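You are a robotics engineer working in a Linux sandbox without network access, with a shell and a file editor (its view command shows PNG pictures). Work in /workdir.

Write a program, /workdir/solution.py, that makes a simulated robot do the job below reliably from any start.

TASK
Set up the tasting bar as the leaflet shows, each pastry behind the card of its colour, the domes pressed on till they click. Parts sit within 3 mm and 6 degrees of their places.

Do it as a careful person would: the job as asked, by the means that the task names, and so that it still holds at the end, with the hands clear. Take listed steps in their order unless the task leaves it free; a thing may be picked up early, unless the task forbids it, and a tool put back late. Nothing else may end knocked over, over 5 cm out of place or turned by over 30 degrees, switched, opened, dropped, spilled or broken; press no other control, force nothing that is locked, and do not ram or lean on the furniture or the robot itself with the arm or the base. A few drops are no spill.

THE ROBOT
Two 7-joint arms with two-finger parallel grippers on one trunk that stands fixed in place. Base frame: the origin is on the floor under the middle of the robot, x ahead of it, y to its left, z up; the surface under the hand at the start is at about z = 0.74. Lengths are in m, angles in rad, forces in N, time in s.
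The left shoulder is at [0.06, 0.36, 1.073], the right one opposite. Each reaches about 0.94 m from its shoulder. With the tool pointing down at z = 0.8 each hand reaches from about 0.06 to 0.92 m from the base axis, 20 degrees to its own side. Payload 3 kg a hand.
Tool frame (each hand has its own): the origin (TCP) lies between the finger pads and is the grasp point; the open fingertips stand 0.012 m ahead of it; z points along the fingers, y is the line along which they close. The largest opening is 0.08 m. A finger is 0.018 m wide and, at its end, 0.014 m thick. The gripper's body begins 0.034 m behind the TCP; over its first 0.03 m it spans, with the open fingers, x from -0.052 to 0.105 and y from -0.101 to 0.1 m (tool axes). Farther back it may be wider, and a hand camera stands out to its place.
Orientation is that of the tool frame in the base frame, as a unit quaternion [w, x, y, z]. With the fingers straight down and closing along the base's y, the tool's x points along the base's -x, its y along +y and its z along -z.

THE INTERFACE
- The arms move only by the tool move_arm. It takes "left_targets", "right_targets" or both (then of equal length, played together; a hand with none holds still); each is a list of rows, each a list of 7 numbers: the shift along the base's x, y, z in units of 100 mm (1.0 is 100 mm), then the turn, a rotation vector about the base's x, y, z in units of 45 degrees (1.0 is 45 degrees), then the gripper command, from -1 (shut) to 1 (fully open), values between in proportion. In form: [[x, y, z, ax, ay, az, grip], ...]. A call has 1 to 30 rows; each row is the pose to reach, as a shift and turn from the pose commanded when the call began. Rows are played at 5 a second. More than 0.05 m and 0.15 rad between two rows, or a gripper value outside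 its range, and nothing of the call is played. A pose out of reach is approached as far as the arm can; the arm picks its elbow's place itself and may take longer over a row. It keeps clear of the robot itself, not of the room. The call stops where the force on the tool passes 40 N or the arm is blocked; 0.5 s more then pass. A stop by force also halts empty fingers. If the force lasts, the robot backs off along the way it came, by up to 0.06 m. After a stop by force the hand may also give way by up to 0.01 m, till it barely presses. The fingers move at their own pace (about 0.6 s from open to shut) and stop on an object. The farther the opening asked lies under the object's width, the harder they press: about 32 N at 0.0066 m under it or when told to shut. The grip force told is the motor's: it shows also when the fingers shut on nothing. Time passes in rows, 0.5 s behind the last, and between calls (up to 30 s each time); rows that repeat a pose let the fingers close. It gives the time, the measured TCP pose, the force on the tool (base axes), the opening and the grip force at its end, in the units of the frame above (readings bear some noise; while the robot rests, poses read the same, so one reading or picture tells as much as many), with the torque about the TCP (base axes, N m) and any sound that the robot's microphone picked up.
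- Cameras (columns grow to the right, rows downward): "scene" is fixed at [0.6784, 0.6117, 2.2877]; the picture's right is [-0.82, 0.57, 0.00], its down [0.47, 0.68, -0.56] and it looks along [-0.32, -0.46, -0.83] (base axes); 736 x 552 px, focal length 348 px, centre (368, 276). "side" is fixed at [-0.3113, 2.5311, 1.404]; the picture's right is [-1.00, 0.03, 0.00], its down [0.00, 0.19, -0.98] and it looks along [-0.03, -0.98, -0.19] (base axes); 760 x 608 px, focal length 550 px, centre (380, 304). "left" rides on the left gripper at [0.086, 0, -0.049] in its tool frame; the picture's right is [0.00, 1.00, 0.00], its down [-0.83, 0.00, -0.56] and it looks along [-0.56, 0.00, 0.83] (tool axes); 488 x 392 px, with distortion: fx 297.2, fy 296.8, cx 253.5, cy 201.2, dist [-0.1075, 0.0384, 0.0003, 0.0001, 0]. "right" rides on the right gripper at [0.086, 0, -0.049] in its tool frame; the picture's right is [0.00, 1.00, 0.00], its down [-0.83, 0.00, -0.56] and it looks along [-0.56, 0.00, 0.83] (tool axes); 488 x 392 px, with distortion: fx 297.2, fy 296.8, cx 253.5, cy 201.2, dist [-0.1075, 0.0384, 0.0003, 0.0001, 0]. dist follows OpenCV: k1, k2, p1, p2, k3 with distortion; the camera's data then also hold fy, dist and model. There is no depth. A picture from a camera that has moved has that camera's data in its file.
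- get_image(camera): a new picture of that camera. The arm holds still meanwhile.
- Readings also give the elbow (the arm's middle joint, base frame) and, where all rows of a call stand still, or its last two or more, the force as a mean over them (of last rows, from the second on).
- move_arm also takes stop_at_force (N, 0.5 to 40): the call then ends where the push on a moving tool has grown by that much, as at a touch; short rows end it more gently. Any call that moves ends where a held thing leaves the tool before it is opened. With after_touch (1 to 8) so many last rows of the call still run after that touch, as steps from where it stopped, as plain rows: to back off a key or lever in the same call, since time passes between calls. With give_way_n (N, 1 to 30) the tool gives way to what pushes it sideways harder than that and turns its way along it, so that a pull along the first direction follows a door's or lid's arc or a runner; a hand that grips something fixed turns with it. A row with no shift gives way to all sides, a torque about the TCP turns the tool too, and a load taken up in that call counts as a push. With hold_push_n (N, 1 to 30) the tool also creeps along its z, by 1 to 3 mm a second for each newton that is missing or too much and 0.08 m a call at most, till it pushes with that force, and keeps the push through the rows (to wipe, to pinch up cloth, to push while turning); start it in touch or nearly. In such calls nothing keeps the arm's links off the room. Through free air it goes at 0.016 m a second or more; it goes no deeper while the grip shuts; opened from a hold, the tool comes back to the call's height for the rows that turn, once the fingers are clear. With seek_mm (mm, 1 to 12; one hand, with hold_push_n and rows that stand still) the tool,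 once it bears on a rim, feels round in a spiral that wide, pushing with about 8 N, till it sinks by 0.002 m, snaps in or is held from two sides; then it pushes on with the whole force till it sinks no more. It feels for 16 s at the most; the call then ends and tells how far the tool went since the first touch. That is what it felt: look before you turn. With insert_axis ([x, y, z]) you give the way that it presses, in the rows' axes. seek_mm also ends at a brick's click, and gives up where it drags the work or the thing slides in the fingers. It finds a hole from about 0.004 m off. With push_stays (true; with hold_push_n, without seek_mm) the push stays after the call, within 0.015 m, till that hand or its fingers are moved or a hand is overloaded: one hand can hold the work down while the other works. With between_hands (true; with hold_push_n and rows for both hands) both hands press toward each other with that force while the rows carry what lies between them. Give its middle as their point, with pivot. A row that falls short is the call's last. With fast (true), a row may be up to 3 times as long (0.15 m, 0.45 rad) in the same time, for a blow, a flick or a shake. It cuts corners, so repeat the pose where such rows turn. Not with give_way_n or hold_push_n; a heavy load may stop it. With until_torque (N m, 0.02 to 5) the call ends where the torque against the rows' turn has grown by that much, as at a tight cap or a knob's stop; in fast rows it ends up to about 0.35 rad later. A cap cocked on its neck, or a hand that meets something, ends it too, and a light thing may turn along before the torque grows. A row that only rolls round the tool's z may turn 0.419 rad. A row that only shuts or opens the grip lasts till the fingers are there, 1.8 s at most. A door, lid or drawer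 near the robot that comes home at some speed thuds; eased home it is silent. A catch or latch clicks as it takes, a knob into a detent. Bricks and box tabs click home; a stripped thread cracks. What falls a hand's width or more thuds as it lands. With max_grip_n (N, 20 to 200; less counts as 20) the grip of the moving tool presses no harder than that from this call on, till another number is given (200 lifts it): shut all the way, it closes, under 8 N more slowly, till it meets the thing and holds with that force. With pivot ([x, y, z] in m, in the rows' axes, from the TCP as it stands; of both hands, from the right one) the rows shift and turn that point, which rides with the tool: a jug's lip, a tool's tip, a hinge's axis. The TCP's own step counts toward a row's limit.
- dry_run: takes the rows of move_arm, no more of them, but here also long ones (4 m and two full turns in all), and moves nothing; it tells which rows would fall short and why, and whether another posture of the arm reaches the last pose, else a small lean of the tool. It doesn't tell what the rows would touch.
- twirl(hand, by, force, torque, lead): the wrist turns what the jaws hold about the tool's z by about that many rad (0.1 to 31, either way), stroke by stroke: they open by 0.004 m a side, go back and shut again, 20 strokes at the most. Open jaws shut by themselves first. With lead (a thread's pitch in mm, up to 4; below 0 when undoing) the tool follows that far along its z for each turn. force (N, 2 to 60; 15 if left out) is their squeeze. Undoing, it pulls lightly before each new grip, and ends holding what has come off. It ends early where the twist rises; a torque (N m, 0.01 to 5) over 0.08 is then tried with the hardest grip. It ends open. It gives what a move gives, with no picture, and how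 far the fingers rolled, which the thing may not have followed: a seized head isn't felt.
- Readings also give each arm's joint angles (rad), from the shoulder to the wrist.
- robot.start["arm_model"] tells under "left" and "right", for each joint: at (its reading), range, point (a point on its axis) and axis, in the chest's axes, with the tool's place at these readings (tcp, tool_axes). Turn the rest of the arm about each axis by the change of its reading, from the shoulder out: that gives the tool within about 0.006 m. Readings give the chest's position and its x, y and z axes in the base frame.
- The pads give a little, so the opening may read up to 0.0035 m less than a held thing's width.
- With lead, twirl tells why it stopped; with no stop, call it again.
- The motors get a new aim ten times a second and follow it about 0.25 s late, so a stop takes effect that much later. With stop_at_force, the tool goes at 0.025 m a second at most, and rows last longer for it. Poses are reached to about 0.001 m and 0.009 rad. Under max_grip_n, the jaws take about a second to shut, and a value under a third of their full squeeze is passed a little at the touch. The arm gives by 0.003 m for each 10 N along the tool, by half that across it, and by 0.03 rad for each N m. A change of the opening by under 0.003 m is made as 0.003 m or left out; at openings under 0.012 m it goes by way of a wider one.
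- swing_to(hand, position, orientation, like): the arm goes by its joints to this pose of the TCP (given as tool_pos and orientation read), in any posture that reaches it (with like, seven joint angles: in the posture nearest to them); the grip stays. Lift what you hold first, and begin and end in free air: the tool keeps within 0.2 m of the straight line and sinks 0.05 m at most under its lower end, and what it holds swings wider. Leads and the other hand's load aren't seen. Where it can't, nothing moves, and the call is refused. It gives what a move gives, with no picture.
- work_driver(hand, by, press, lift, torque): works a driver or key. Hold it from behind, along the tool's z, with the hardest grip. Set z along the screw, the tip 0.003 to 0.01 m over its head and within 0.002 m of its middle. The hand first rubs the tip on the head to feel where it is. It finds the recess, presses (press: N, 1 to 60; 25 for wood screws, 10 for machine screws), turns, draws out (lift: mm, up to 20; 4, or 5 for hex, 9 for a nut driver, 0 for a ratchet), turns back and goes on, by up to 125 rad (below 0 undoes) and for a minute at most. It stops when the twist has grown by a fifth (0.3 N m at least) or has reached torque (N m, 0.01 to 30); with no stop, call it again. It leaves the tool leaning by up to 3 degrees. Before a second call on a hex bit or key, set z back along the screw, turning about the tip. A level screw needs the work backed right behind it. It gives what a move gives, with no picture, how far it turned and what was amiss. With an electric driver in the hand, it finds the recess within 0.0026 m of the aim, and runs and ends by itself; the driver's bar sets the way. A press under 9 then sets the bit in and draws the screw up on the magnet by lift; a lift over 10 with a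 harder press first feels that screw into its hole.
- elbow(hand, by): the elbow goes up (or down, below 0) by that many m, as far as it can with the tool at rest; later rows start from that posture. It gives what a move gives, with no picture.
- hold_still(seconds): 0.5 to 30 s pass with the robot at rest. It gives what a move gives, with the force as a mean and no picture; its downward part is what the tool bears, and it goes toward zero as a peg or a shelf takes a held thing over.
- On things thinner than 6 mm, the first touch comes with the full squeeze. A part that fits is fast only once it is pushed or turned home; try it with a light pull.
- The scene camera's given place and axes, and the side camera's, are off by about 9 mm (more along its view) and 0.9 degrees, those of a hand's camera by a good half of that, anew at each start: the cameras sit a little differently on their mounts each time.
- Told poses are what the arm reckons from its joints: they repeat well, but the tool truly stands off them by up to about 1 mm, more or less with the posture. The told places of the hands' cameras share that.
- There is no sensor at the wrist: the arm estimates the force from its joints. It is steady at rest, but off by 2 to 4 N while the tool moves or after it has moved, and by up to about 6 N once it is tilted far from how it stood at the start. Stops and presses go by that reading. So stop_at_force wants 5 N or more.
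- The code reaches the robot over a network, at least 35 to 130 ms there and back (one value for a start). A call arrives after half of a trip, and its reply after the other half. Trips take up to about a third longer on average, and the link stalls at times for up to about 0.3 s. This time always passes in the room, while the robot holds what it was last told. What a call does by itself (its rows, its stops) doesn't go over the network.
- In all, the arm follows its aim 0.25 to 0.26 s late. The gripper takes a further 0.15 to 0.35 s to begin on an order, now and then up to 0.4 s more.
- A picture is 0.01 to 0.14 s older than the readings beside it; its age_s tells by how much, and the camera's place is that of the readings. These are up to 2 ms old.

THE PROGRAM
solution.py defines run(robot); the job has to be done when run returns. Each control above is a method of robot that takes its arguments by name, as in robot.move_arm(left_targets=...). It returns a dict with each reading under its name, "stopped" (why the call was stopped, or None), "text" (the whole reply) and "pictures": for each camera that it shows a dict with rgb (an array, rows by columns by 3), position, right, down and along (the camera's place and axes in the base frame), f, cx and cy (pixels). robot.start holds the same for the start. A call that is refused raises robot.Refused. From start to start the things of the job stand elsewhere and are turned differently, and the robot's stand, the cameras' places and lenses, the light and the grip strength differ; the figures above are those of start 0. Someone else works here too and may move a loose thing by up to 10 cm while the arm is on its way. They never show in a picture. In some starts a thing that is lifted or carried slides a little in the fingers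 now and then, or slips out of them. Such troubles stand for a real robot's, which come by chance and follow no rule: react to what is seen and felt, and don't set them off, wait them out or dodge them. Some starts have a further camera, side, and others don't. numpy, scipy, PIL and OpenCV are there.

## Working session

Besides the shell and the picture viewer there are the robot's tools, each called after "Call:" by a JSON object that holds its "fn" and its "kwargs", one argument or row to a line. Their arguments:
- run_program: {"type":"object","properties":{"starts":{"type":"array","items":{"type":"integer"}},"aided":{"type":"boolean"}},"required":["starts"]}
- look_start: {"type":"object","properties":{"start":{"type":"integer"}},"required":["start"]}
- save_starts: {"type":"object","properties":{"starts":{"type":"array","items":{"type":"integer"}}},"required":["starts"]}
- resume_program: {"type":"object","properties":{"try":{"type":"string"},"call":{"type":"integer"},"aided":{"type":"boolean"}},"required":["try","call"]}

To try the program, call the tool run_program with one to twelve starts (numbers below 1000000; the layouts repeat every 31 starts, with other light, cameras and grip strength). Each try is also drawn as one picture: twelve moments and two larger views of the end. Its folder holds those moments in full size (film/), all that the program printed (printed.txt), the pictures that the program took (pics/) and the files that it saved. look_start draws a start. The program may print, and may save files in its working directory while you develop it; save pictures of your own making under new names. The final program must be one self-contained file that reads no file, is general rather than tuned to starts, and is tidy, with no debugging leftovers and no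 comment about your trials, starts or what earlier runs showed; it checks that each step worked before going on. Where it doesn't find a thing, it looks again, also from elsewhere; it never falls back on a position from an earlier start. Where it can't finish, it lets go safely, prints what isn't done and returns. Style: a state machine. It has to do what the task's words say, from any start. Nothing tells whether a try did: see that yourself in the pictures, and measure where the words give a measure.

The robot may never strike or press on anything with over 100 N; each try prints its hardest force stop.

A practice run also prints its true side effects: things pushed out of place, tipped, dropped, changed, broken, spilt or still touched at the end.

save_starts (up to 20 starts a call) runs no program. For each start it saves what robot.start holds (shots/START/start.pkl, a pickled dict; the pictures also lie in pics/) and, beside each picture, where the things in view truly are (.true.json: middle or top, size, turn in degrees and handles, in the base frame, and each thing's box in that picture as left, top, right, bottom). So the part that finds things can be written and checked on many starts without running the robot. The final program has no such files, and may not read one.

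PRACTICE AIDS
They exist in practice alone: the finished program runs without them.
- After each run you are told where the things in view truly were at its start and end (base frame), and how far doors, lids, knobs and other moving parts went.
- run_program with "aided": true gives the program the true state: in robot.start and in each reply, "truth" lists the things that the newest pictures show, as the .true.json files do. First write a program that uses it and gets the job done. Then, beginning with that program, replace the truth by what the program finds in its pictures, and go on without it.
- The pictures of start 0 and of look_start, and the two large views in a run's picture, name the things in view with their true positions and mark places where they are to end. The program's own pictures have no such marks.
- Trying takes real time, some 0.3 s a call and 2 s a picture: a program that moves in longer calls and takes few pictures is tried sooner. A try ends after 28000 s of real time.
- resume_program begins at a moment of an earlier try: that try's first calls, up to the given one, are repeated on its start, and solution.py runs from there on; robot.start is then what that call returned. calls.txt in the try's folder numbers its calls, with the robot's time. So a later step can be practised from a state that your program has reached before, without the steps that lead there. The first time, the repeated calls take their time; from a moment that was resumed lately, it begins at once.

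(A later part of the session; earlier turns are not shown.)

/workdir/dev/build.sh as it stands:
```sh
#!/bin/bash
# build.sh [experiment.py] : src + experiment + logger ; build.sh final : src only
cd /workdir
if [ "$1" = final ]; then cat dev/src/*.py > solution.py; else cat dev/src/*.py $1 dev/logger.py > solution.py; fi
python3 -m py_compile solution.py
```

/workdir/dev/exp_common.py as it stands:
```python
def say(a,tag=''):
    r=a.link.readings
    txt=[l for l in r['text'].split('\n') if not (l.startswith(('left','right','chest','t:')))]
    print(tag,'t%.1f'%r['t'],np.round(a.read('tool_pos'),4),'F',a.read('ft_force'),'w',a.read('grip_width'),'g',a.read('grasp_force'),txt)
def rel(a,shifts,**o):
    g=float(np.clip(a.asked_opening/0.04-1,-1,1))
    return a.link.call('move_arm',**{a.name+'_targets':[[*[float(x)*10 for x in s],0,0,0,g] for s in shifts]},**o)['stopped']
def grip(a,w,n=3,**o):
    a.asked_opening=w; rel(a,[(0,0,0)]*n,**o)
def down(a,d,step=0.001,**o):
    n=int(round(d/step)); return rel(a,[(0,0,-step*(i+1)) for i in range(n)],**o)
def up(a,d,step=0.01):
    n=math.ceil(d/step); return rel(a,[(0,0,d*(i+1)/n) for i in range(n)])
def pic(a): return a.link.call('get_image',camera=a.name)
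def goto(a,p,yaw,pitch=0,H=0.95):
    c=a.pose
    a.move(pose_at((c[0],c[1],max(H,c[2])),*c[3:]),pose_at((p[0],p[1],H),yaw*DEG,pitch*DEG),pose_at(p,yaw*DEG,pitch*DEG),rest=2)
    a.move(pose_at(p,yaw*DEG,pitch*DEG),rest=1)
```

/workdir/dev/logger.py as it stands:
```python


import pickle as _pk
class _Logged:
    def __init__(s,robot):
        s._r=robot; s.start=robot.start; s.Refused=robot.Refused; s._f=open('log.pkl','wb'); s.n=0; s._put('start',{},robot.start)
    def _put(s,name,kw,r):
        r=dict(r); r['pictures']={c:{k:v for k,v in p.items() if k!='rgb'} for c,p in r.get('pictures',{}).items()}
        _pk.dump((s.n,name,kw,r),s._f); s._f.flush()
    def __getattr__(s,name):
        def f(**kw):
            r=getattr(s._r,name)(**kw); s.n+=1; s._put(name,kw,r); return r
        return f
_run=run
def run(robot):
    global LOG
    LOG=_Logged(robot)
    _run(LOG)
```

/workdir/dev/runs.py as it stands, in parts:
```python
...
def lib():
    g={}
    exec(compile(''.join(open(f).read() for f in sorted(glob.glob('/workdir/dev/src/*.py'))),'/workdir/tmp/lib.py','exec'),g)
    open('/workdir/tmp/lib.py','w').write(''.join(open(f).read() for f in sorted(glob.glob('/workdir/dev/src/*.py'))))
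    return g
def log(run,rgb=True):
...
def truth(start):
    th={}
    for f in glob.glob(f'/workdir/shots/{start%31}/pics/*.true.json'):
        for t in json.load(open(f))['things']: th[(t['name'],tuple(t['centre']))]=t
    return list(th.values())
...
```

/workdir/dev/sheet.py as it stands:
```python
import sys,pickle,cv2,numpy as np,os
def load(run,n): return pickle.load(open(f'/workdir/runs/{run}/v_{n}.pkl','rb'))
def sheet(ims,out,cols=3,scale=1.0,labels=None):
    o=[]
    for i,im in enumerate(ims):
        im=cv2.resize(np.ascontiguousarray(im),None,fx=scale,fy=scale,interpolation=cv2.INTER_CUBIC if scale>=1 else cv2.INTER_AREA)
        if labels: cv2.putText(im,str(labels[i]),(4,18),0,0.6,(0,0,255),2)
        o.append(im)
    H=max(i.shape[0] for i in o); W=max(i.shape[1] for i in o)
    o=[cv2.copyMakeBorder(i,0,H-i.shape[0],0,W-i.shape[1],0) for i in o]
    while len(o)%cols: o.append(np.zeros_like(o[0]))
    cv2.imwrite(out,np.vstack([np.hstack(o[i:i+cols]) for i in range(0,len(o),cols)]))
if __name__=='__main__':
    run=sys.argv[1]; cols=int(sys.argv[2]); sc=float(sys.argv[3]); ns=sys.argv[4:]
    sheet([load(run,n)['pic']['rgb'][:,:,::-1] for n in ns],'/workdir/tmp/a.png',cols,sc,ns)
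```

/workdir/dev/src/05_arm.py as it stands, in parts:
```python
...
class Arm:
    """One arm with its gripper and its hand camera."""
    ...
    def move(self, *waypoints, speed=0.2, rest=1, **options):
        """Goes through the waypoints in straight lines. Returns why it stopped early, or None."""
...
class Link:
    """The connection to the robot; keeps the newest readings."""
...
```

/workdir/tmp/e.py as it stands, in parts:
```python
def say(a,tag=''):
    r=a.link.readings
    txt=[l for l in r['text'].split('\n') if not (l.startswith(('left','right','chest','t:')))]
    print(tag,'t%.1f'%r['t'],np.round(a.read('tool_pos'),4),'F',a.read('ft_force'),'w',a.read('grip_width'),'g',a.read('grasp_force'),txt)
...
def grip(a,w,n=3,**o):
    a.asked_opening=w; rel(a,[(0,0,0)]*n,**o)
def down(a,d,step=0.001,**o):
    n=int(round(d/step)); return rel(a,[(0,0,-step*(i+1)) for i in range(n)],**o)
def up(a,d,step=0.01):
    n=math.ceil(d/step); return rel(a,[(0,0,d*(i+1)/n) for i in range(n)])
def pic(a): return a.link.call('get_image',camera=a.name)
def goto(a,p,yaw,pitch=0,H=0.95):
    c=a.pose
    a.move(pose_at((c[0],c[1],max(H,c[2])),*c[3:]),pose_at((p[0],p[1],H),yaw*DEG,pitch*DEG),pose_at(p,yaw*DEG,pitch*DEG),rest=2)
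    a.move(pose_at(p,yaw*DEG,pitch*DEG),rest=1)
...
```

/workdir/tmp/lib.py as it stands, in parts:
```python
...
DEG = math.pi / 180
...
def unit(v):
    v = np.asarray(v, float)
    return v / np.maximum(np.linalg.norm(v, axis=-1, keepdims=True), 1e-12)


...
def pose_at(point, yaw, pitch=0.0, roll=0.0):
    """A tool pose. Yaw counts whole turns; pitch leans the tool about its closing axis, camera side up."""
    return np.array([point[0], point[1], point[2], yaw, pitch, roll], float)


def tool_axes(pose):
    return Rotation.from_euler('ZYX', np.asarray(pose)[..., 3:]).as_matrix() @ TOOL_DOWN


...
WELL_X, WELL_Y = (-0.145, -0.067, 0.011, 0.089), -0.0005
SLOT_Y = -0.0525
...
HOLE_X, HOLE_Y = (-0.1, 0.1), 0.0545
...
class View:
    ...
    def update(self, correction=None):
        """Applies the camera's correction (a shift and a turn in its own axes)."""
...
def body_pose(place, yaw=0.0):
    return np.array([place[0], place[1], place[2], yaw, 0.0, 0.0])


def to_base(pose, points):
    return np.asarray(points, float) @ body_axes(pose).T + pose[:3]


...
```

```bash
cd /workdir && sed "s/'stops so far[^']*',\? \?//; s/the force on the tool changed by as much.*/FORCE/" runs/009_start0/printed.txt | head -32; python3 dev/runs.py 009_start0 6 0.5; ls runs/009_start0/pics | wc -l
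```

```text
 t106.1 [ 0.4865 -0.3179  0.8002] F [-0.5 -0.2  1.6] w 0.0 g 24.0 []
knob top t108.8 [ 0.4866 -0.3181  0.7926] F [0.3 1.  0.5] w 0.0 g 0.1 ['stopped in row 11 (right hand): the force on the tool passed its limit at 42 N (the readings are from after the stop); the commanded pose is now the measured one']
dome top w40 t116.4 [ 0.486  -0.3188  0.7765] F [0.4 0.4 1.6] w 0.0402 g 0.4 ["stopped in row 11 (right hand): FORCE
dome held t121.7 [ 0.4861 -0.3181  0.7812] F [ 0.2 -0.6  1.8] w 0.0144 g 32.0 []
over cup t130.1 [0.6473 0.1952 0.8476] F [ 1.7 -0.9  0.1] w 0.0144 g 32.3 []
dome touch t136.4 [0.6467 0.1947 0.8242] F [-0.4 -0.3  2. ] w 0.0144 g 31.7 ["stopped in row 28 (right hand): FORCE
press 0 t137.6 [0.6467 0.1945 0.8241] F [ 0.2 -0.3  3. ] w 0.0144 g 31.3 []
press 1 t138.8 [0.6467 0.1947 0.8241] F [ 0.  -1.4  5.8] w 0.0144 g 32.8 []
press 2 t140.0 [0.647  0.1951 0.824 ] F [-1.3 -1.8  7.1] w 0.0144 g 31.4 []
press 3 t141.2 [0.647  0.1952 0.824 ] F [-0.5 -1.6  8.6] w 0.0144 g 32.2 []
press 4 t142.4 [0.6471 0.1952 0.8239] F [-1.4 -2.1 10. ] w 0.0144 g 32.1 []
press 5 t143.6 [0.6469 0.1952 0.8239] F [-2.6 -3.1 11.8] w 0.0144 g 32.2 []
press 6 t144.7 [0.6471 0.1953 0.8238] F [-2.6 -2.4 12.6] w 0.0144 g 32.5 []
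press 7 t145.9 [0.6471 0.1959 0.8194] F [2.7 2.5 6.3] w 0.0144 g 31.9 ['heard: snap', ]
press 8 t147.1 [0.6468 0.196  0.8193] F [4.2 3.8 6.8] w 0.0144 g 32.2 []
open t149.3 [0.6467 0.1961 0.8194] F [0.9 0.2 1.4] w 0.0398 g 0.0 []
card top t166.2 [ 0.8048 -0.1663  0.7988] F [-0.8 -0.4  2.4] w 0.0 g 25.3 ["stopped in row 8 (right hand): FORCE
at card t174.7 [ 0.8045 -0.166   0.7858] F [-0.5 -1.   1.1] w 0.025 g 0.1 []
card held t176.6 [ 0.8046 -0.1666  0.787 ] F [ 0.8 -1.   1.8] w 0.0023 g 32.1 []
up t178.1 [ 0.8047 -0.1665  0.8258] F [ 0.5 -1.8  0. ] w 0.0 g 24.8 ['stopped in row 4 (right hand): the held thing left the tool; the commanded pose is now the measured one']
over slot t185.2 [0.5964 0.197  0.8201] F [-0.5 -1.8  1. ] w 0.0 g 25.2 []
card touch t191.7 [0.5965 0.1971 0.7918] F [-0.4 -1.7  1.9] w 0.0 g 24.6 []
at pot t205.0 [ 0.5562 -0.3968  0.7853] F [-0.1  0.2  1. ] w 0.0601 g 0.1 []
pot held t206.8 [ 0.5561 -0.3968  0.7852] F [0.  0.1 0.6] w 0.0331 g 32.4 []
over well t214.5 [ 0.6486 -0.1129  0.8248] F [ 0.5 -0.6  1.5] w 0.0331 g 31.5 []
pot touch t220.3 [ 0.6491 -0.113   0.8014] F [-0.9  0.2  0.3] w 0.0331 g 31.9 ["stopped in row 26 (right hand): FORCE
at rod t230.6 [0.7669 0.0122 0.8653] F [0.4 0.5 0.2] w 0.0499 g 0.1 []
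rod held t232.7 [0.767  0.012  0.8651] F [ 0.6 -0.2  0.6] w 0.0148 g 32.0 []
up t234.3 [0.7667 0.012  0.9051] F [-0.5 -0.9  0.5] w 0.0148 g 32.0 []
over hole t237.9 [ 0.7028 -0.0478  0.8961] F [-0.2 -0.1  0.3] w 0.0148 g 32.0 []
rod touch t244.4 [ 0.7033 -0.0482  0.8713] F [0.  0.1 1. ] w 0.0148 g 31.9 ["stopped in row 29 (right hand): FORCE
at rod t251.1 [0.7532 0.0444 0.9423] F [ 0.  -1.8 -0.1] w 0.0499 g 0.0 []
74
```

View /workdir/tmp/a.png

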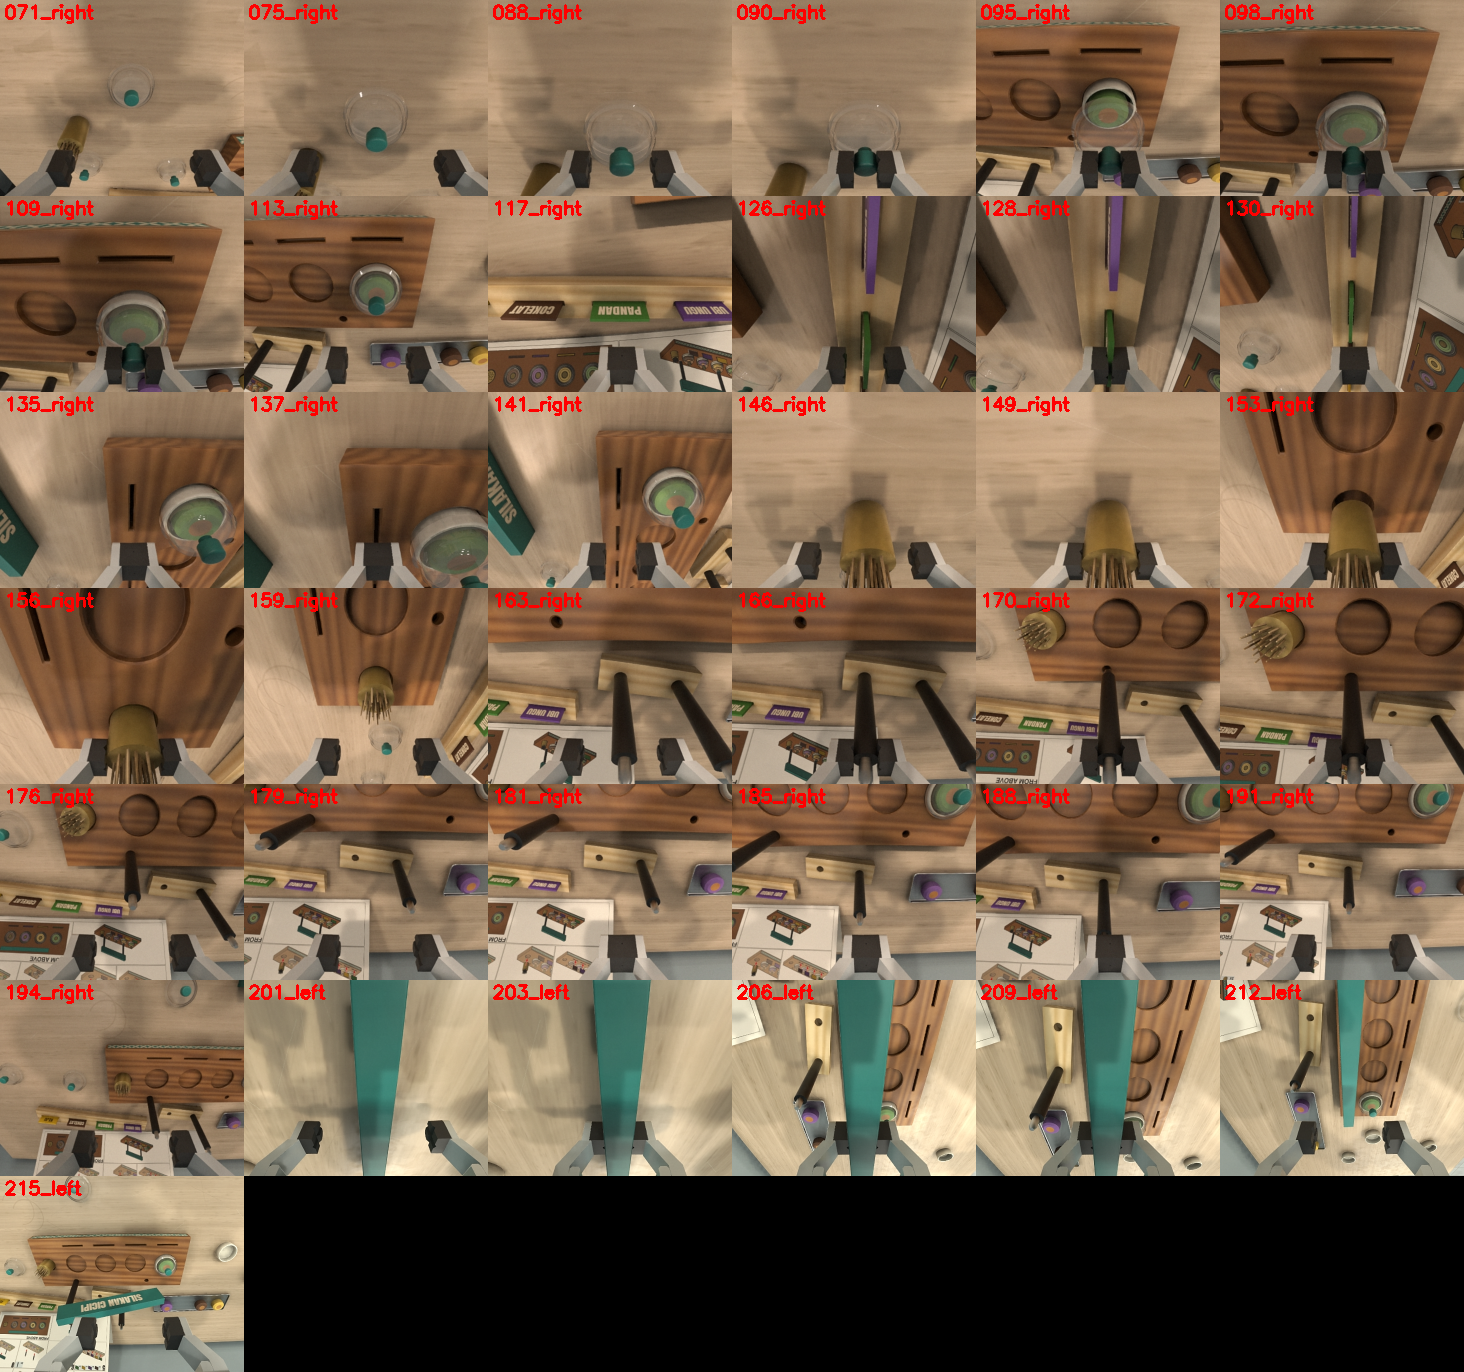

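```bash
cd /workdir
python3 - <<'E'
import sys; sys.path.insert(0,'dev')
from runs import *
L=log('009_start0',False)
for n,name,kw,r in L[:60]:
    if 'right_tool_pos' in r and (r['stopped'] or 'stops so far' in r['text']) and n<58:
        rows=kw.get('right_targets')
        print(n,r['t'],len(rows or []),np.round(rows[-1],3) if rows else '',r['right_tool_pos'],r['right_ft_force'],(r['stopped'] or '')[:70],[l for l in r['text'].split('\n') if 'stops so' in l])
E
```

```text
9 108.8 20 [ 0.   0.  -0.2  0.   0.   0.  -1. ] [0.4866, -0.3181, 0.7926] [0.3, 1.0, 0.5] stopped in row 11 (right hand): the force on the tool passed its limit ['stops so far: 1, the hardest at 42 N']
10 109.4 1 [ 0.   0.   0.1  0.   0.   0.  -1. ] [0.4861, -0.3178, 0.7916] [0.3, 0.7, 0.0] stopped in row 1 (right hand): the force on the tool passed its limit  ['stops so far: 2, the hardest at 42 N']
11 111.0 3 [0. 0. 0. 0. 0. 0. 0.] [0.4861, -0.3178, 0.7916] [0.4, 1.1, -0.5]  ['stops so far: 2, the hardest at 42 N']
12 112.6 5 [-0.002 -0.007 -0.066  0.     0.    -0.008  0.   ] [0.486, -0.3187, 0.7852] [-1.1, -0.6, 0.6]  ['stops so far: 2, the hardest at 42 N']
13 113.5 2 [-0.001  0.002 -0.002  0.    -0.005  0.005  0.   ] [0.486, -0.3187, 0.7854] [-0.4, -1.1, 0.5]  ['stops so far: 2, the hardest at 42 N']
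14 116.4 20 [ 0.   0.  -0.2  0.   0.   0.   0. ] [0.486, -0.3188, 0.7765] [0.4, 0.4, 1.6] stopped in row 11 (right hand): the force on the tool changed by as mu ['stops so far: 2, the hardest at 42 N']
15 117.2 1 [0.  0.  0.1 0.  0.  0.  0. ] [0.4858, -0.3188, 0.7863] [0.1, -0.5, -0.6]  ['stops so far: 2, the hardest at 42 N']
16 118.8 5 [ 0.001  0.003 -0.053  0.    -0.005 -0.008  0.   ] [0.4859, -0.3187, 0.781] [0.6, -0.7, 0.6]  ['stops so far: 2, the hardest at 42 N']
17 119.8 2 [0.    0.002 0.    0.008 0.008 0.005 0.   ] [0.4864, -0.318, 0.7812] [0.4, -1.1, 2.0]  ['stops so far: 2, the hardest at 42 N']
19 121.7 4 [ 0.  0.  0.  0.  0.  0. -1.] [0.4861, -0.3181, 0.7812] [0.2, -0.6, 1.8]  ['stops so far: 2, the hardest at 42 N']
21 125.9 14 [ 8.700e-01  2.759e+00  1.688e+00 -4.000e-03  1.000e-03 -1.000e-03
 -1.000e+00] [0.5733, -0.0433, 0.9514] [-0.9, -0.1, -0.3]  ['stops so far: 2, the hardest at 42 N']
22 128.8 13 [ 0.752  2.403 -1.114 -0.005 -0.005 -0.003 -1.   ] [0.6451, 0.1887, 0.9496] [-0.4, 0.3, 1.5]  ['stops so far: 2, the hardest at 42 N']
23 130.1 5 [ 0.034  0.083 -1.096  0.003  0.     0.    -1.   ] [0.6473, 0.1952, 0.8476] [1.7, -0.9, 0.1]  ['stops so far: 2, the hardest at 42 N']
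25 136.4 28 [ 0.    0.   -0.28  0.    0.    0.   -1.  ] [0.6467, 0.1947, 0.8242] [-0.4, -0.3, 2.0] stopped in row 28 (right hand): the force on the tool changed by as mu ['stops so far: 2, the hardest at 42 N']
27 137.6 3 [ 0.    0.   -0.01  0.    0.    0.   -1.  ] [0.6467, 0.1945, 0.8241] [0.2, -0.3, 3.0]  ['stops so far: 2, the hardest at 42 N']
28 138.8 3 [ 0.    0.   -0.01  0.    0.    0.   -1.  ] [0.6467, 0.1947, 0.8241] [0.0, -1.4, 5.8]  ['stops so far: 2, the hardest at 42 N']
29 140.0 3 [ 0.    0.   -0.01  0.    0.    0.   -1.  ] [0.647, 0.1951, 0.824] [-1.3, -1.8, 7.1]  ['stops so far: 2, the hardest at 42 N']
30 141.2 3 [ 0.    0.   -0.01  0.    0.    0.   -1.  ] [0.647, 0.1952, 0.824] [-0.5, -1.6, 8.6]  ['stops so far: 2, the hardest at 42 N']
31 142.4 3 [ 0.    0.   -0.01  0.    0.    0.   -1.  ] [0.6471, 0.1952, 0.8239] [-1.4, -2.1, 10.0]  ['stops so far: 2, the hardest at 42 N']
32 143.6 3 [ 0.    0.   -0.01  0.    0.    0.   -1.  ] [0.6469, 0.1952, 0.8239] [-2.6, -3.1, 11.8]  ['stops so far: 2, the hardest at 42 N']
33 144.7 3 [ 0.    0.   -0.01  0.    0.    0.   -1.  ] [0.6471, 0.1953, 0.8238] [-2.6, -2.4, 12.6]  ['stops so far: 2, the hardest at 42 N']
34 145.9 3 [ 0.    0.   -0.01  0.    0.    0.   -1.  ] [0.6471, 0.1959, 0.8194] [2.7, 2.5, 6.3]  ['stops so far: 2, the hardest at 42 N']
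35 147.1 3 [ 0.    0.   -0.01  0.    0.    0.   -1.  ] [0.6468, 0.196, 0.8193] [4.2, 3.8, 6.8]  ['stops so far: 2, the hardest at 42 N']
37 149.3 3 [0. 0. 0. 0. 0. 0. 0.] [0.6467, 0.1961, 0.8194] [0.9, 0.2, 1.4]  ['stops so far: 2, the hardest at 42 N']
38 151.9 6 [0.  0.  0.6 0.  0.  0.  0. ] [0.6472, 0.196, 0.8746] [0.1, 0.3, 0.5]  ['stops so far: 2, the hardest at 42 N']
40 152.9 21 [ 1.573e+00 -3.624e+00 -4.460e-01 -2.000e-03  8.000e-03 -1.580e-01
  0.000e+00] [0.6459, 0.1946, 0.9213] [-1.4, -1.0, 1.1]  ['stops so far: 2, the hardest at 42 N']
41 156.2 13 [ 1.586e+00 -3.610e+00 -9.130e-01 -2.000e-03  8.000e-03 -1.580e-01
  0.000e+00] [0.804, -0.1666, 0.83] [-0.6, 0.0, 1.7]  ['stops so far: 2, the hardest at 42 N']
42 157.8 3 [ 0.  0.  0.  0.  0.  0. -1.] [0.804, -0.1664, 0.83] [-0.6, 0.0, 1.7]  ['stops so far: 2, the hardest at 42 N']
44 164.1 28 [ 0.    0.   -0.28  0.    0.    0.   -1.  ] [0.8042, -0.1664, 0.8022] [0.0, -1.0, 2.3]  ['stops so far: 2, the hardest at 42 N']
45 166.2 10 [ 0.   0.  -0.1  0.   0.   0.  -1. ] [0.8048, -0.1663, 0.7988] [-0.8, -0.4, 2.4] stopped in row 8 (right hand): the force on the tool changed by as muc ['stops so far: 2, the hardest at 42 N']
46 167.4 3 [ 0.   0.   0.3  0.   0.   0.  -1. ] [0.8043, -0.1663, 0.8286] [-0.2, -1.4, -0.2]  ['stops so far: 2, the hardest at 42 N']
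47 169.0 3 [ 0.     0.     0.     0.     0.     0.    -0.375] [0.8044, -0.1662, 0.8289] [-0.2, -1.6, -0.1]  ['stops so far: 2, the hardest at 42 N']
48 173.7 21 [ 1.00e-03 -2.00e-03 -4.29e-01 -4.00e-03  0.00e+00 -2.00e+00 -3.75e-01] [0.804, -0.1666, 0.786] [-0.4, -0.2, 1.0]  ['stops so far: 2, the hardest at 42 N']
49 174.7 2 [ 0.005  0.002  0.    -0.002  0.002  0.003 -0.375] [0.8045, -0.166, 0.7858] [-0.5, -1.0, 1.1]  ['stops so far: 2, the hardest at 42 N']
51 176.6 4 [ 0.  0.  0.  0.  0.  0. -1.] [0.8046, -0.1666, 0.787] [0.8, -1.0, 1.8]  ['stops so far: 2, the hardest at 42 N']
53 178.1 4 [ 0.   0.   0.4  0.   0.   0.  -1. ] [0.8047, -0.1665, 0.8258] [0.5, -1.8, 0.0] stopped in row 4 (right hand): the held thing left the tool; the comma ['stops so far: 2, the hardest at 42 N']
55 181.2 12 [-1.233e+00  2.148e+00  1.242e+00  3.000e-03 -1.000e-03  9.400e-02
 -1.000e+00] [0.682, 0.0479, 0.9501] [0.3, -1.6, 1.4]  ['stops so far: 2, the hardest at 42 N']
56 184.2 12 [-0.86   1.491 -1.301  0.002  0.005  0.074 -1.   ] [0.5951, 0.1975, 0.8197] [-0.3, -2.1, 0.6]  ['stops so far: 2, the hardest at 42 N']
57 185.2 2 [ 0.009 -0.005  0.003  0.002 -0.005 -0.004 -1.   ] [0.5964, 0.197, 0.8201] [-0.5, -1.8, 1.0]  ['stops so far: 2, the hardest at 42 N']
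```

```bash
cd /workdir && cat > tmp/e1.py <<'E'
def run(robot):
    link=Link(robot); L,R=Arm(link,'left'),Arm(link,'right')
    L.move(pose_at((0.42,0.48,1.12),0,15*DEG))
    a=R; grip(a,0.025)
    goto(a,(0.8045,-0.1664,0.785),-97,H=.86); down(a,0.02,stop_at_force=5); say(a,'rack top'); up(a,0.03)
    for (x,y),z,sy in (((0.8045,-0.1664),0.786,0.119),((0.7945,-0.246),0.780,-0.037),((0.784,-0.3255),0.784,0.041)):
        goto(a,(x,y,z),-97,H=.83); say(a,'at card'); pic(a)
        grip(a,0,4); say(a,'card held'); pic(a)
        for i in range(3):
            up(a,0.005); say(a,'up'); 
        pic(a); up(a,0.03); say(a,'up'); pic(a)
        goto(a,(0.596,sy,z+0.028),-90,H=0.86); say(a,'over slot'); pic(a)
        down(a,0.029,stop_at_force=5); say(a,'card touch'); pic(a)
        grip(a,0.02); up(a,0.04); pic(a)
E
sed -i "s/if not (l.startswith(('left','right','chest','t:')))\]/if not (l.startswith(('left','right','chest','t:','stops so')))]; txt=[l[:60] for l in txt]/" dev/exp_common.py
cat dev/exp_common.py tmp/e1.py > tmp/e.py && dev/build.sh tmp/e.py
```

```text
(no output)
```

Call:
{"fn": "run_program", "kwargs": {
  "starts": [0]
}}

```text
start 0: the program ran to its end; ended at 82 s after 63 calls; force stops 0; side effects: none; picture: runs/010_start0/film.png
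truly, at the start (base frame, m): tasting board middle [0.648, 0.052, 0.755], turned -90.0 degrees; sample cup middle [0.699, 0.501, 0.75], turned 54.0 degrees; green bakpia pastry middle [0.82, 0.29, 0.756], turned 91.0 degrees; green flavour card middle [0.804, -0.166, 0.768], turned -97.0 degrees; sample cup middle [0.568, 0.457, 0.75], turned -9.0 degrees; yellow bakpia pastry middle [0.818, 0.41, 0.756], turned 91.0 degrees; yellow flavour card middle [0.784, -0.325, 0.768], turned -97.0 degrees; sample cup middle [0.623, 0.37, 0.75], turned 118.0 degrees; purple bakpia pastry middle [0.821, 0.23, 0.756], turned 91.0 degrees; purple flavour card middle [0.814, -0.087, 0.768], turned -97.0 degrees; sample cup middle [0.417, 0.438, 0.75], turned 79.0 degrees; brown bakpia pastry middle [0.819, 0.35, 0.756], turned 91.0 degrees; brown flavour card middle [0.794, -0.246, 0.768], turned -97.0 degrees; sign rod middle [0.776, 0.082, 0.813], turned 82.0 degrees; sign rod middle [0.766, 0.013, 0.813], turned 82.0 degrees; tasting sign middle [0.442, 0.218, 0.762], turned -84.0 degrees
truly, at the end (base frame, m): tasting board middle [0.648, 0.052, 0.755], turned -90.0 degrees; sample cup middle [0.699, 0.501, 0.75], turned 54.0 degrees; green bakpia pastry middle [0.82, 0.29, 0.756], turned 91.0 degrees; green flavour card middle [0.597, 0.119, 0.776], turned -90.0 degrees; sample cup middle [0.568, 0.457, 0.75], turned -9.0 degrees; yellow bakpia pastry middle [0.818, 0.41, 0.756], turned 91.0 degrees; yellow flavour card middle [0.597, 0.042, 0.776], turned -90.0 degrees; sample cup middle [0.623, 0.37, 0.75], turned 118.0 degrees; purple bakpia pastry middle [0.821, 0.23, 0.756], turned 91.0 degrees; purple flavour card middle [0.814, -0.087, 0.768], turned -97.0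 degrees; sample cup middle [0.417, 0.438, 0.75], turned 79.0 degrees; brown bakpia pastry middle [0.819, 0.35, 0.756], turned 91.0 degrees; brown flavour card middle [0.596, -0.036, 0.776], turned -90.0 degrees; sign rod middle [0.776, 0.082, 0.813], turned 82.0 degrees; sign rod middle [0.766, 0.013, 0.813], turned 82.0 degrees; tasting sign middle [0.442, 0.218, 0.762], turned -84.0 degrees
rack top t13.4 [ 0.8046 -0.166   0.7751] F [ 1.3 -1.2  1.4] w 0.025 g 0.0 ['stopped in row 14 (right hand): the force on the tool change']
at card t17.7 [ 0.805  -0.1669  0.7852] F [-0.5 -1.3 -0.3] w 0.025 g 0.0 []
card held t19.6 [ 0.805  -0.1668  0.7852] F [-0.6 -1.2  0. ] w 0.0023 g 32.0 []
up t20.5 [ 0.8047 -0.167   0.7902] F [-0.4 -1.1  0.2] w 0.0023 g 31.9 []
up t21.3 [ 0.805  -0.1666  0.7953] F [-0.1 -1.4 -0.1] w 0.0023 g 32.5 []
up t22.1 [ 0.8047 -0.1667  0.7999] F [ 0.  -0.8 -0.5] w 0.0023 g 31.6 []
up t23.3 [ 0.8048 -0.1667  0.8302] F [ 1.   0.3 -1.2] w 0.0023 g 30.9 []
over slot t28.4 [0.5959 0.1192 0.8143] F [-0.4 -1.1  1.9] w 0.0023 g 32.6 []
card touch t34.0 [0.5964 0.119  0.7934] F [-0.5 -0.4  1.3] w 0.0023 g 32.0 ['stopped in row 24 (right hand): the force on the tool change']
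at card t42.3 [ 0.7946 -0.246   0.7799] F [-0.4 -0.4 -0.6] w 0.0203 g 0.0 []
card held t44.1 [ 0.7946 -0.246   0.7799] F [-0.5 -0.3 -0.4] w 0.0031 g 31.8 []
up t45.0 [ 0.7947 -0.2462  0.7844] F [-1.3  0.  -0.3] w 0.0031 g 31.8 []
up t45.8 [ 0.7948 -0.2462  0.7898] F [-1.9  0.8  0.1] w 0.0031 g 31.5 []
up t46.6 [ 0.7946 -0.2467  0.7946] F [-0.4  0.2 -0.8] w 0.0031 g 31.4 []
up t47.8 [ 0.7944 -0.2454  0.8248] F [-0.4 -1.1  0.7] w 0.0031 g 31.6 []
over slot t52.7 [ 0.5966 -0.0373  0.8082] F [ 0.8 -0.7 -0.5] w 0.0031 g 31.6 []
card touch t56.3 [ 0.5972 -0.037   0.797 ] F [ 1.2 -1.4 -0.3] w 0.0031 g 31.6 ['stopped in row 15 (right hand): the force on the tool change']
at card t64.2 [ 0.7841 -0.3255  0.7837] F [ 0.1 -0.8  1.7] w 0.0199 g 0.0 []
card held t65.9 [ 0.7841 -0.3256  0.7836] F [ 0.3 -0.7  1.6] w 0.0023 g 32.1 []
up t66.7 [ 0.7841 -0.3257  0.7891] F [-0.2 -0.4  1.1] w 0.0023 g 31.7 []
up t67.5 [ 0.7835 -0.3258  0.7932] F [ 0.2  1.3 -0.4] w 0.0023 g 31.5 []
up t68.4 [ 0.7842 -0.3247  0.7996] F [-1.1  0.3  0.3] w 0.0023 g 32.4 []
up t69.7 [ 0.7837 -0.325   0.8282] F [ 0.1 -1.8  1. ] w 0.0023 g 32.3 []
over slot t75.2 [0.5959 0.0411 0.8116] F [-1.  -0.2  1.6] w 0.0023 g 32.4 []
card touch t79.2 [0.5964 0.0407 0.797 ] F [0.6 0.7 0.8] w 0.0023 g 32.0 ['stopped in row 17 (right hand): the force on the tool change']
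```

```bash
cd /workdir && head -12 runs/010_start0/printed.txt; python3 dev/runs.py 010_start0 7 0.42
```

```text
rack top t13.4 [ 0.8046 -0.166   0.7751] F [ 1.3 -1.2  1.4] w 0.025 g 0.0 ['stopped in row 14 (right hand): the force on the tool change']
at card t17.7 [ 0.805  -0.1669  0.7852] F [-0.5 -1.3 -0.3] w 0.025 g 0.0 []
card held t19.6 [ 0.805  -0.1668  0.7852] F [-0.6 -1.2  0. ] w 0.0023 g 32.0 []
up t20.5 [ 0.8047 -0.167   0.7902] F [-0.4 -1.1  0.2] w 0.0023 g 31.9 []
up t21.3 [ 0.805  -0.1666  0.7953] F [-0.1 -1.4 -0.1] w 0.0023 g 32.5 []
up t22.1 [ 0.8047 -0.1667  0.7999] F [ 0.  -0.8 -0.5] w 0.0023 g 31.6 []
up t23.3 [ 0.8048 -0.1667  0.8302] F [ 1.   0.3 -1.2] w 0.0023 g 30.9 []
over slot t28.4 [0.5959 0.1192 0.8143] F [-0.4 -1.1  1.9] w 0.0023 g 32.6 []
card touch t34.0 [0.5964 0.119  0.7934] F [-0.5 -0.4  1.3] w 0.0023 g 32.0 ['stopped in row 24 (right hand): the force on the tool change']
at card t42.3 [ 0.7946 -0.246   0.7799] F [-0.4 -0.4 -0.6] w 0.0203 g 0.0 []
card held t44.1 [ 0.7946 -0.246   0.7799] F [-0.5 -0.3 -0.4] w 0.0031 g 31.8 []
up t45.0 [ 0.7947 -0.2462  0.7844] F [-1.3  0.  -0.3] w 0.0031 g 31.8 []
```

View /workdir/tmp/a.png

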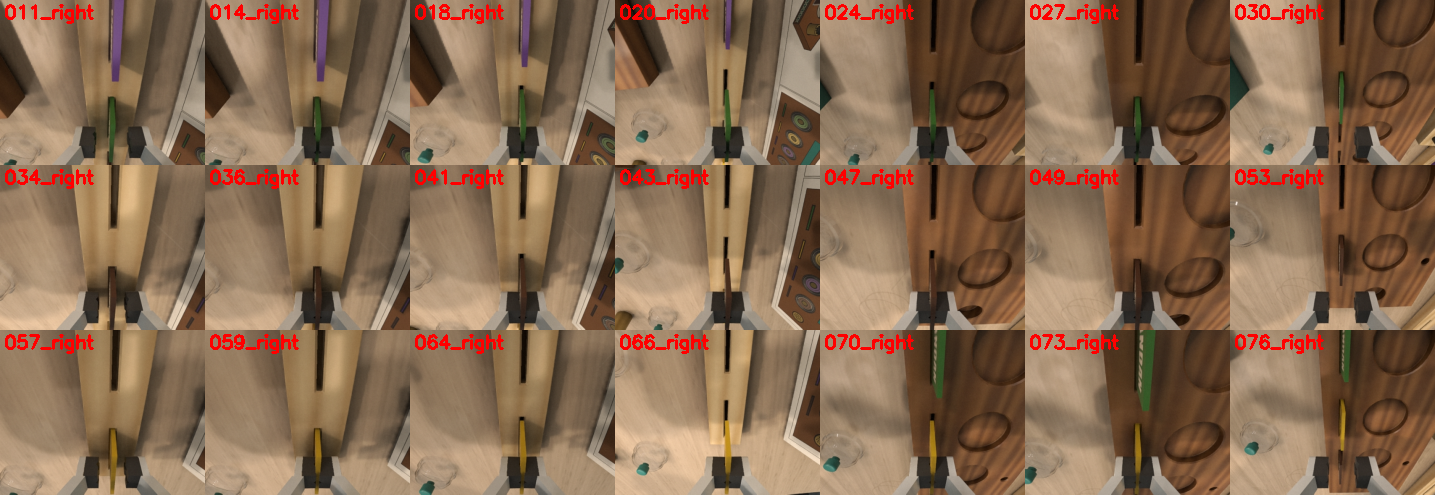

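```bash
cd /workdir
cat > tmp/q.py <<'E'
import sys; sys.path.insert(0,'/workdir/dev')
from runs import *
G=lib(); globals().update(G)
def wrist(p,side):
    R=tool_axes(p); z=R[:,2]; S=np.array([.06,.36*side,1.073]); c=p[:3]-0.2104*z; d=S-c; d=unit(d-z*(d@z)); w=c+0.088*d
    return np.linalg.norm(w-S)
def need(pt,yaws,sides=(1,-1),lim=0.715):
    o=[]
    for s in sides:
        b=99
        for pit in range(0,65,5):
            if min(wrist(pose_at(pt,y,pit*DEG),s) for y in yaws)<lim: b=pit;break
        o.append(b)
    return o
A=np.arange(0,360,10)*DEG
for s in range(31):
    T=truth(s); B=[t for t in T if 'board' in t['name']][0]; bp=body_pose((*B['centre'][:2],.74),B['yaw']*DEG); o=[]
    ax=lambda y:[y*DEG,y*DEG+np.pi]
    o.append('well'+' '.join('%d/%d'%tuple(need(to_base(bp,(x,0,.055)),A)) for x in WELL_X))
    o.append('slot'+' '.join('%d/%d'%tuple(need(to_base(bp,(x,SLOT_Y,.052)),ax(B['yaw']))) for x in WELL_X))
    o.append('sign %d/%d'%tuple(need(to_base(bp,(0,HOLE_Y,.171)),ax(B['yaw']))))
    o.append('card'+' '.join('%d'%min(need((*t['centre'][:2],.784),ax(t['yaw']))) for t in T if 'card' in t['name']))
    o.append('pa'+' '.join('%d'%min(need((*t['centre'][:2],.766),A)) for t in T if 'pastry' in t['name']))
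    o.append('cup%d'%max(min(need((*t['centre'][:2],.764),A)) for t in T if 'cup' in t['name']))
    o.append('rod'+' '.join('%d'%min(need((*t['centre'][:2],.86),A)) for t in T if 'rod' in t['name']))
    print(s,'|'.join(o))
E
python3 tmp/q.py
```

```text
0 well0/5 0/0 0/0 0/0|slot0/0 0/0 0/0 0/0|sign 0/0|card0 0 5 0|pa0 0 0 0|cup0|rod0 0
1 well0/0 0/0 0/0 0/0|slot0/0 0/0 0/0 0/0|sign 0/0|card0 0 0 0|pa20 10 25 15|cup0|rod0 0
2 well0/0 0/0 0/0 0/0|slot0/0 0/0 0/0 0/0|sign 0/0|card0 0 0 0|pa0 0 0 0|cup0|rod0 0
3 well0/0 0/0 0/0 0/0|slot0/0 0/0 0/0 0/0|sign 0/0|card0 0 0 0|pa0 0 0 0|cup30|rod0 0
4 well0/0 0/0 0/0 0/0|slot0/0 0/0 0/0 0/0|sign 0/0|card0 0 0 0|pa0 0 5 0|cup0|rod0 0
5 well0/0 0/0 0/0 0/0|slot0/0 0/0 0/0 0/0|sign 0/0|card0 0 0 0|pa25 5 40 15|cup0|rod0 0
6 well0/0 0/0 0/0 0/0|slot0/0 0/0 0/0 0/0|sign 0/0|card0 0 0 0|pa0 0 5 0|cup0|rod0 0
7 well0/0 0/0 0/0 0/0|slot0/0 0/0 0/0 0/0|sign 0/0|card0 0 0 0|pa0 15 0 5|cup0|rod0 0
8 well0/0 0/0 0/0 5/0|slot0/0 0/0 0/0 0/0|sign 0/0|card0 0 0 0|pa0 0 0 0|cup5|rod0 0
9 well0/0 0/0 0/0 0/0|slot0/0 0/0 0/0 0/0|sign 0/0|card0 0 0 0|pa0 0 0 0|cup30|rod0 0
10 well0/0 0/0 0/0 0/0|slot0/0 0/0 0/0 0/0|sign 0/0|card0 0 0 0|pa0 0 0 0|cup10|rod0 0
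11 well0/0 0/0 0/0 0/0|slot0/0 0/0 0/0 0/0|sign 0/0|card0 0 0 0|pa0 0 5 0|cup0|rod5 0
12 well0/15 0/0 0/0 0/0|slot0/5 0/0 0/0 0/0|sign 0/0|card99 0 99 10|pa0 0 0 0|cup0|rod0 0
13 well0/0 0/0 0/0 20/0|slot0/0 0/0 0/0 10/0|sign 15/0|card0 0 0 0|pa5 0 10 0|cup0|rod0 0
14 well0/30 0/10 0/0 0/0|slot0/20 0/0 0/0 0/0|sign 0/10|card0 0 0 0|pa0 0 0 0|cup0|rod0 0
15 well0/0 0/0 0/0 0/0|slot0/0 0/0 0/0 0/0|sign 0/0|card0 0 0 0|pa0 0 0 0|cup0|rod5 0
16 well0/5 0/0 0/0 0/0|slot0/0 0/0 0/0 0/0|sign 0/0|card20 0 99 0|pa5 0 10 0|cup0|rod10 10
17 well0/0 0/0 0/0 0/0|slot0/0 0/0 0/0 0/0|sign 0/0|card0 0 0 0|pa0 0 0 0|cup0|rod0 0
18 well0/0 0/0 0/0 15/0|slot0/0 0/0 0/0 0/0|sign 20/0|card0 0 0 0|pa5 0 15 0|cup0|rod10 0
19 well0/35 0/10 0/0 0/0|slot0/25 0/0 0/0 0/0|sign 0/5|card0 0 0 0|pa0 0 0 0|cup15|rod0 0
20 well0/0 0/0 0/0 0/0|slot0/0 0/0 0/0 0/0|sign 0/0|card0 0 0 0|pa0 0 0 0|cup20|rod5 15
21 well0/10 0/0 0/0 0/0|slot0/0 0/0 0/0 0/0|sign 0/0|card5 0 35 0|pa5 0 5 0|cup0|rod15 20
22 well0/0 0/0 0/0 15/0|slot0/0 0/0 0/0 5/0|sign 15/0|card0 0 0 0|pa20 0 35 10|cup0|rod5 0
23 well0/10 0/0 0/0 0/0|slot0/0 0/0 0/0 0/0|sign 0/0|card0 0 0 0|pa0 0 0 0|cup40|rod0 5
24 well0/0 0/0 0/0 0/0|slot0/0 0/0 0/0 0/0|sign 0/0|card0 0 0 0|pa0 0 0 0|cup0|rod10 0
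25 well0/0 0/0 0/0 0/0|slot0/0 0/0 0/0 0/0|sign 0/0|card0 0 0 0|pa0 0 0 0|cup30|rod0 0
26 well0/0 0/0 0/0 0/0|slot0/0 0/0 0/0 0/0|sign 0/0|card0 0 0 0|pa25 25 25 25|cup0|rod0 0
27 well0/25 0/5 0/0 0/0|slot0/15 0/0 0/0 0/0|sign 0/0|card0 0 5 0|pa0 5 0 0|cup0|rod0 0
28 well0/10 0/0 0/0 0/0|slot0/0 0/0 0/0 0/0|sign 0/0|card0 0 0 0|pa25 25 30 25|cup0|rod0 0
29 well0/0 0/0 0/0 10/0|slot0/0 0/0 0/0 0/0|sign 5/0|card0 0 0 0|pa5 0 10 0|cup0|rod0 0
30 well0/0 0/0 0/0 0/0|slot0/0 0/0 0/0 0/0|sign 0/0|card0 0 0 0|pa0 0 0 0|cup0|rod0 0
```

```bash
cd /workdir && cat >> tmp/q.py <<'E'
print()
for s in (12,16,21,27,0):
    T=truth(s)
    for t in T:
        if 'card' in t['name'] or 'rod' in t['name'] or 'board' in t['name']:
            c=t['centre']; print(s,t['name'][:12],c,t['yaw'],*(['%.4f'%min(wrist(pose_at((*c[:2],.784),t['yaw']*DEG+k,pit*DEG),sd) for k in (0,np.pi) for sd in (1,-1)) for pit in (0,10,20,30,45)] if 'card' in t['name'] else []))
E
python3 tmp/q.py | tail -36; python3 dev/runs.py 007_start12 2 1.0 25 28; ls runs/007_start12/pics
```

```text
12 tasting boar [0.667, 0.075, 0.755] -94.0
12 green flavou [0.846, -0.109, 0.768] -90.0 0.7413 0.7319 0.7249 0.7206 0.7192
12 yellow flavo [0.847, -0.269, 0.768] -90.0 0.7086 0.7058 0.7052 0.7069 0.7137
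12 purple flavo [0.846, -0.029, 0.768] -90.0 0.7689 0.7565 0.7468 0.7398 0.7348
12 brown flavou [0.846, -0.189, 0.768] -90.0 0.7207 0.7144 0.7106 0.7092 0.7117
12 sign rod [0.841, 0.18, 0.813] 74.0
12 sign rod [0.822, 0.112, 0.813] 74.0
16 tasting boar [0.686, 0.013, 0.755] -91.0
16 green flavou [0.851, -0.214, 0.768] -88.0 0.7207 0.7167 0.7150 0.7156 0.7209
16 yellow flavo [0.856, -0.374, 0.768] -88.0 0.7125 0.7118 0.7133 0.7170 0.7264
16 purple flavo [0.848, -0.135, 0.768] -88.0 0.7357 0.7285 0.7236 0.7212 0.7225
16 brown flavou [0.853, -0.294, 0.768] -88.0 0.7121 0.7115 0.7132 0.7170 0.7267
16 sign rod [0.834, 0.049, 0.813] 82.0
16 sign rod [0.824, -0.02, 0.813] 82.0
21 tasting boar [0.695, 0.012, 0.755] -91.0
21 green flavou [0.83, -0.14, 0.768] -90.0 0.7171 0.7088 0.7029 0.6996 0.6997
21 yellow flavo [0.83, -0.3, 0.768] -90.0 0.6888 0.6873 0.6880 0.6911 0.6998
21 purple flavo [0.83, -0.06, 0.768] -90.0 0.7425 0.7311 0.7223 0.7162 0.7125
21 brown flavou [0.83, -0.22, 0.768] -90.0 0.6991 0.6940 0.6913 0.6911 0.6954
21 sign rod [0.866, 0.124, 0.813] 83.0
21 sign rod [0.857, 0.054, 0.813] 83.0
27 tasting boar [0.62, 0.15, 0.755] -90.0
27 green flavou [0.779, -0.062, 0.768] -95.0 0.6948 0.6801 0.6684 0.6598 0.6531
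27 yellow flavo [0.764, -0.221, 0.768] -95.0 0.6345 0.6262 0.6206 0.6178 0.6190
27 purple flavo [0.787, 0.018, 0.768] -95.0 0.7197 0.7089 0.7008 0.6932 0.6833
27 brown flavou [0.772, -0.141, 0.768] -95.0 0.6616 0.6499 0.6411 0.6352 0.6321
27 sign rod [0.743, 0.204, 0.813] 98.0
27 sign rod [0.752, 0.135, 0.813] 98.0
0 tasting boar [0.648, 0.052, 0.755] -90.0
0 green flavou [0.804, -0.166, 0.768] -97.0 0.6854 0.6739 0.6652 0.6594 0.6562
0 yellow flavo [0.784, -0.325, 0.768] -97.0 0.6417 0.6371 0.6350 0.6355 0.6410
0 purple flavo [0.814, -0.087, 0.768] -97.0 0.7182 0.7038 0.6922 0.6838 0.6771
0 brown flavou [0.794, -0.246, 0.768] -97.0 0.6595 0.6513 0.6458 0.6430 0.6440
0 sign rod [0.776, 0.082, 0.813] 82.0
0 sign rod [0.766, 0.013, 0.813] 82.0
000_left.json
000_left.png
000_right.json
000_right.png
000_scene.json
000_scene.png
000_side.json
000_side.png
005_left.json
005_left.png
007_left.json
007_left.png
010_left.json
010_left.png
012_left.json
012_left.png
015_left.json
015_left.png
019_left.json
019_left.png
023_right.json
023_right.png
025_right.json
025_right.png
028_right.json
028_right.png
030_right.json
030_right.png
033_right.json
033_right.png
037_right.json
037_right.png
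```

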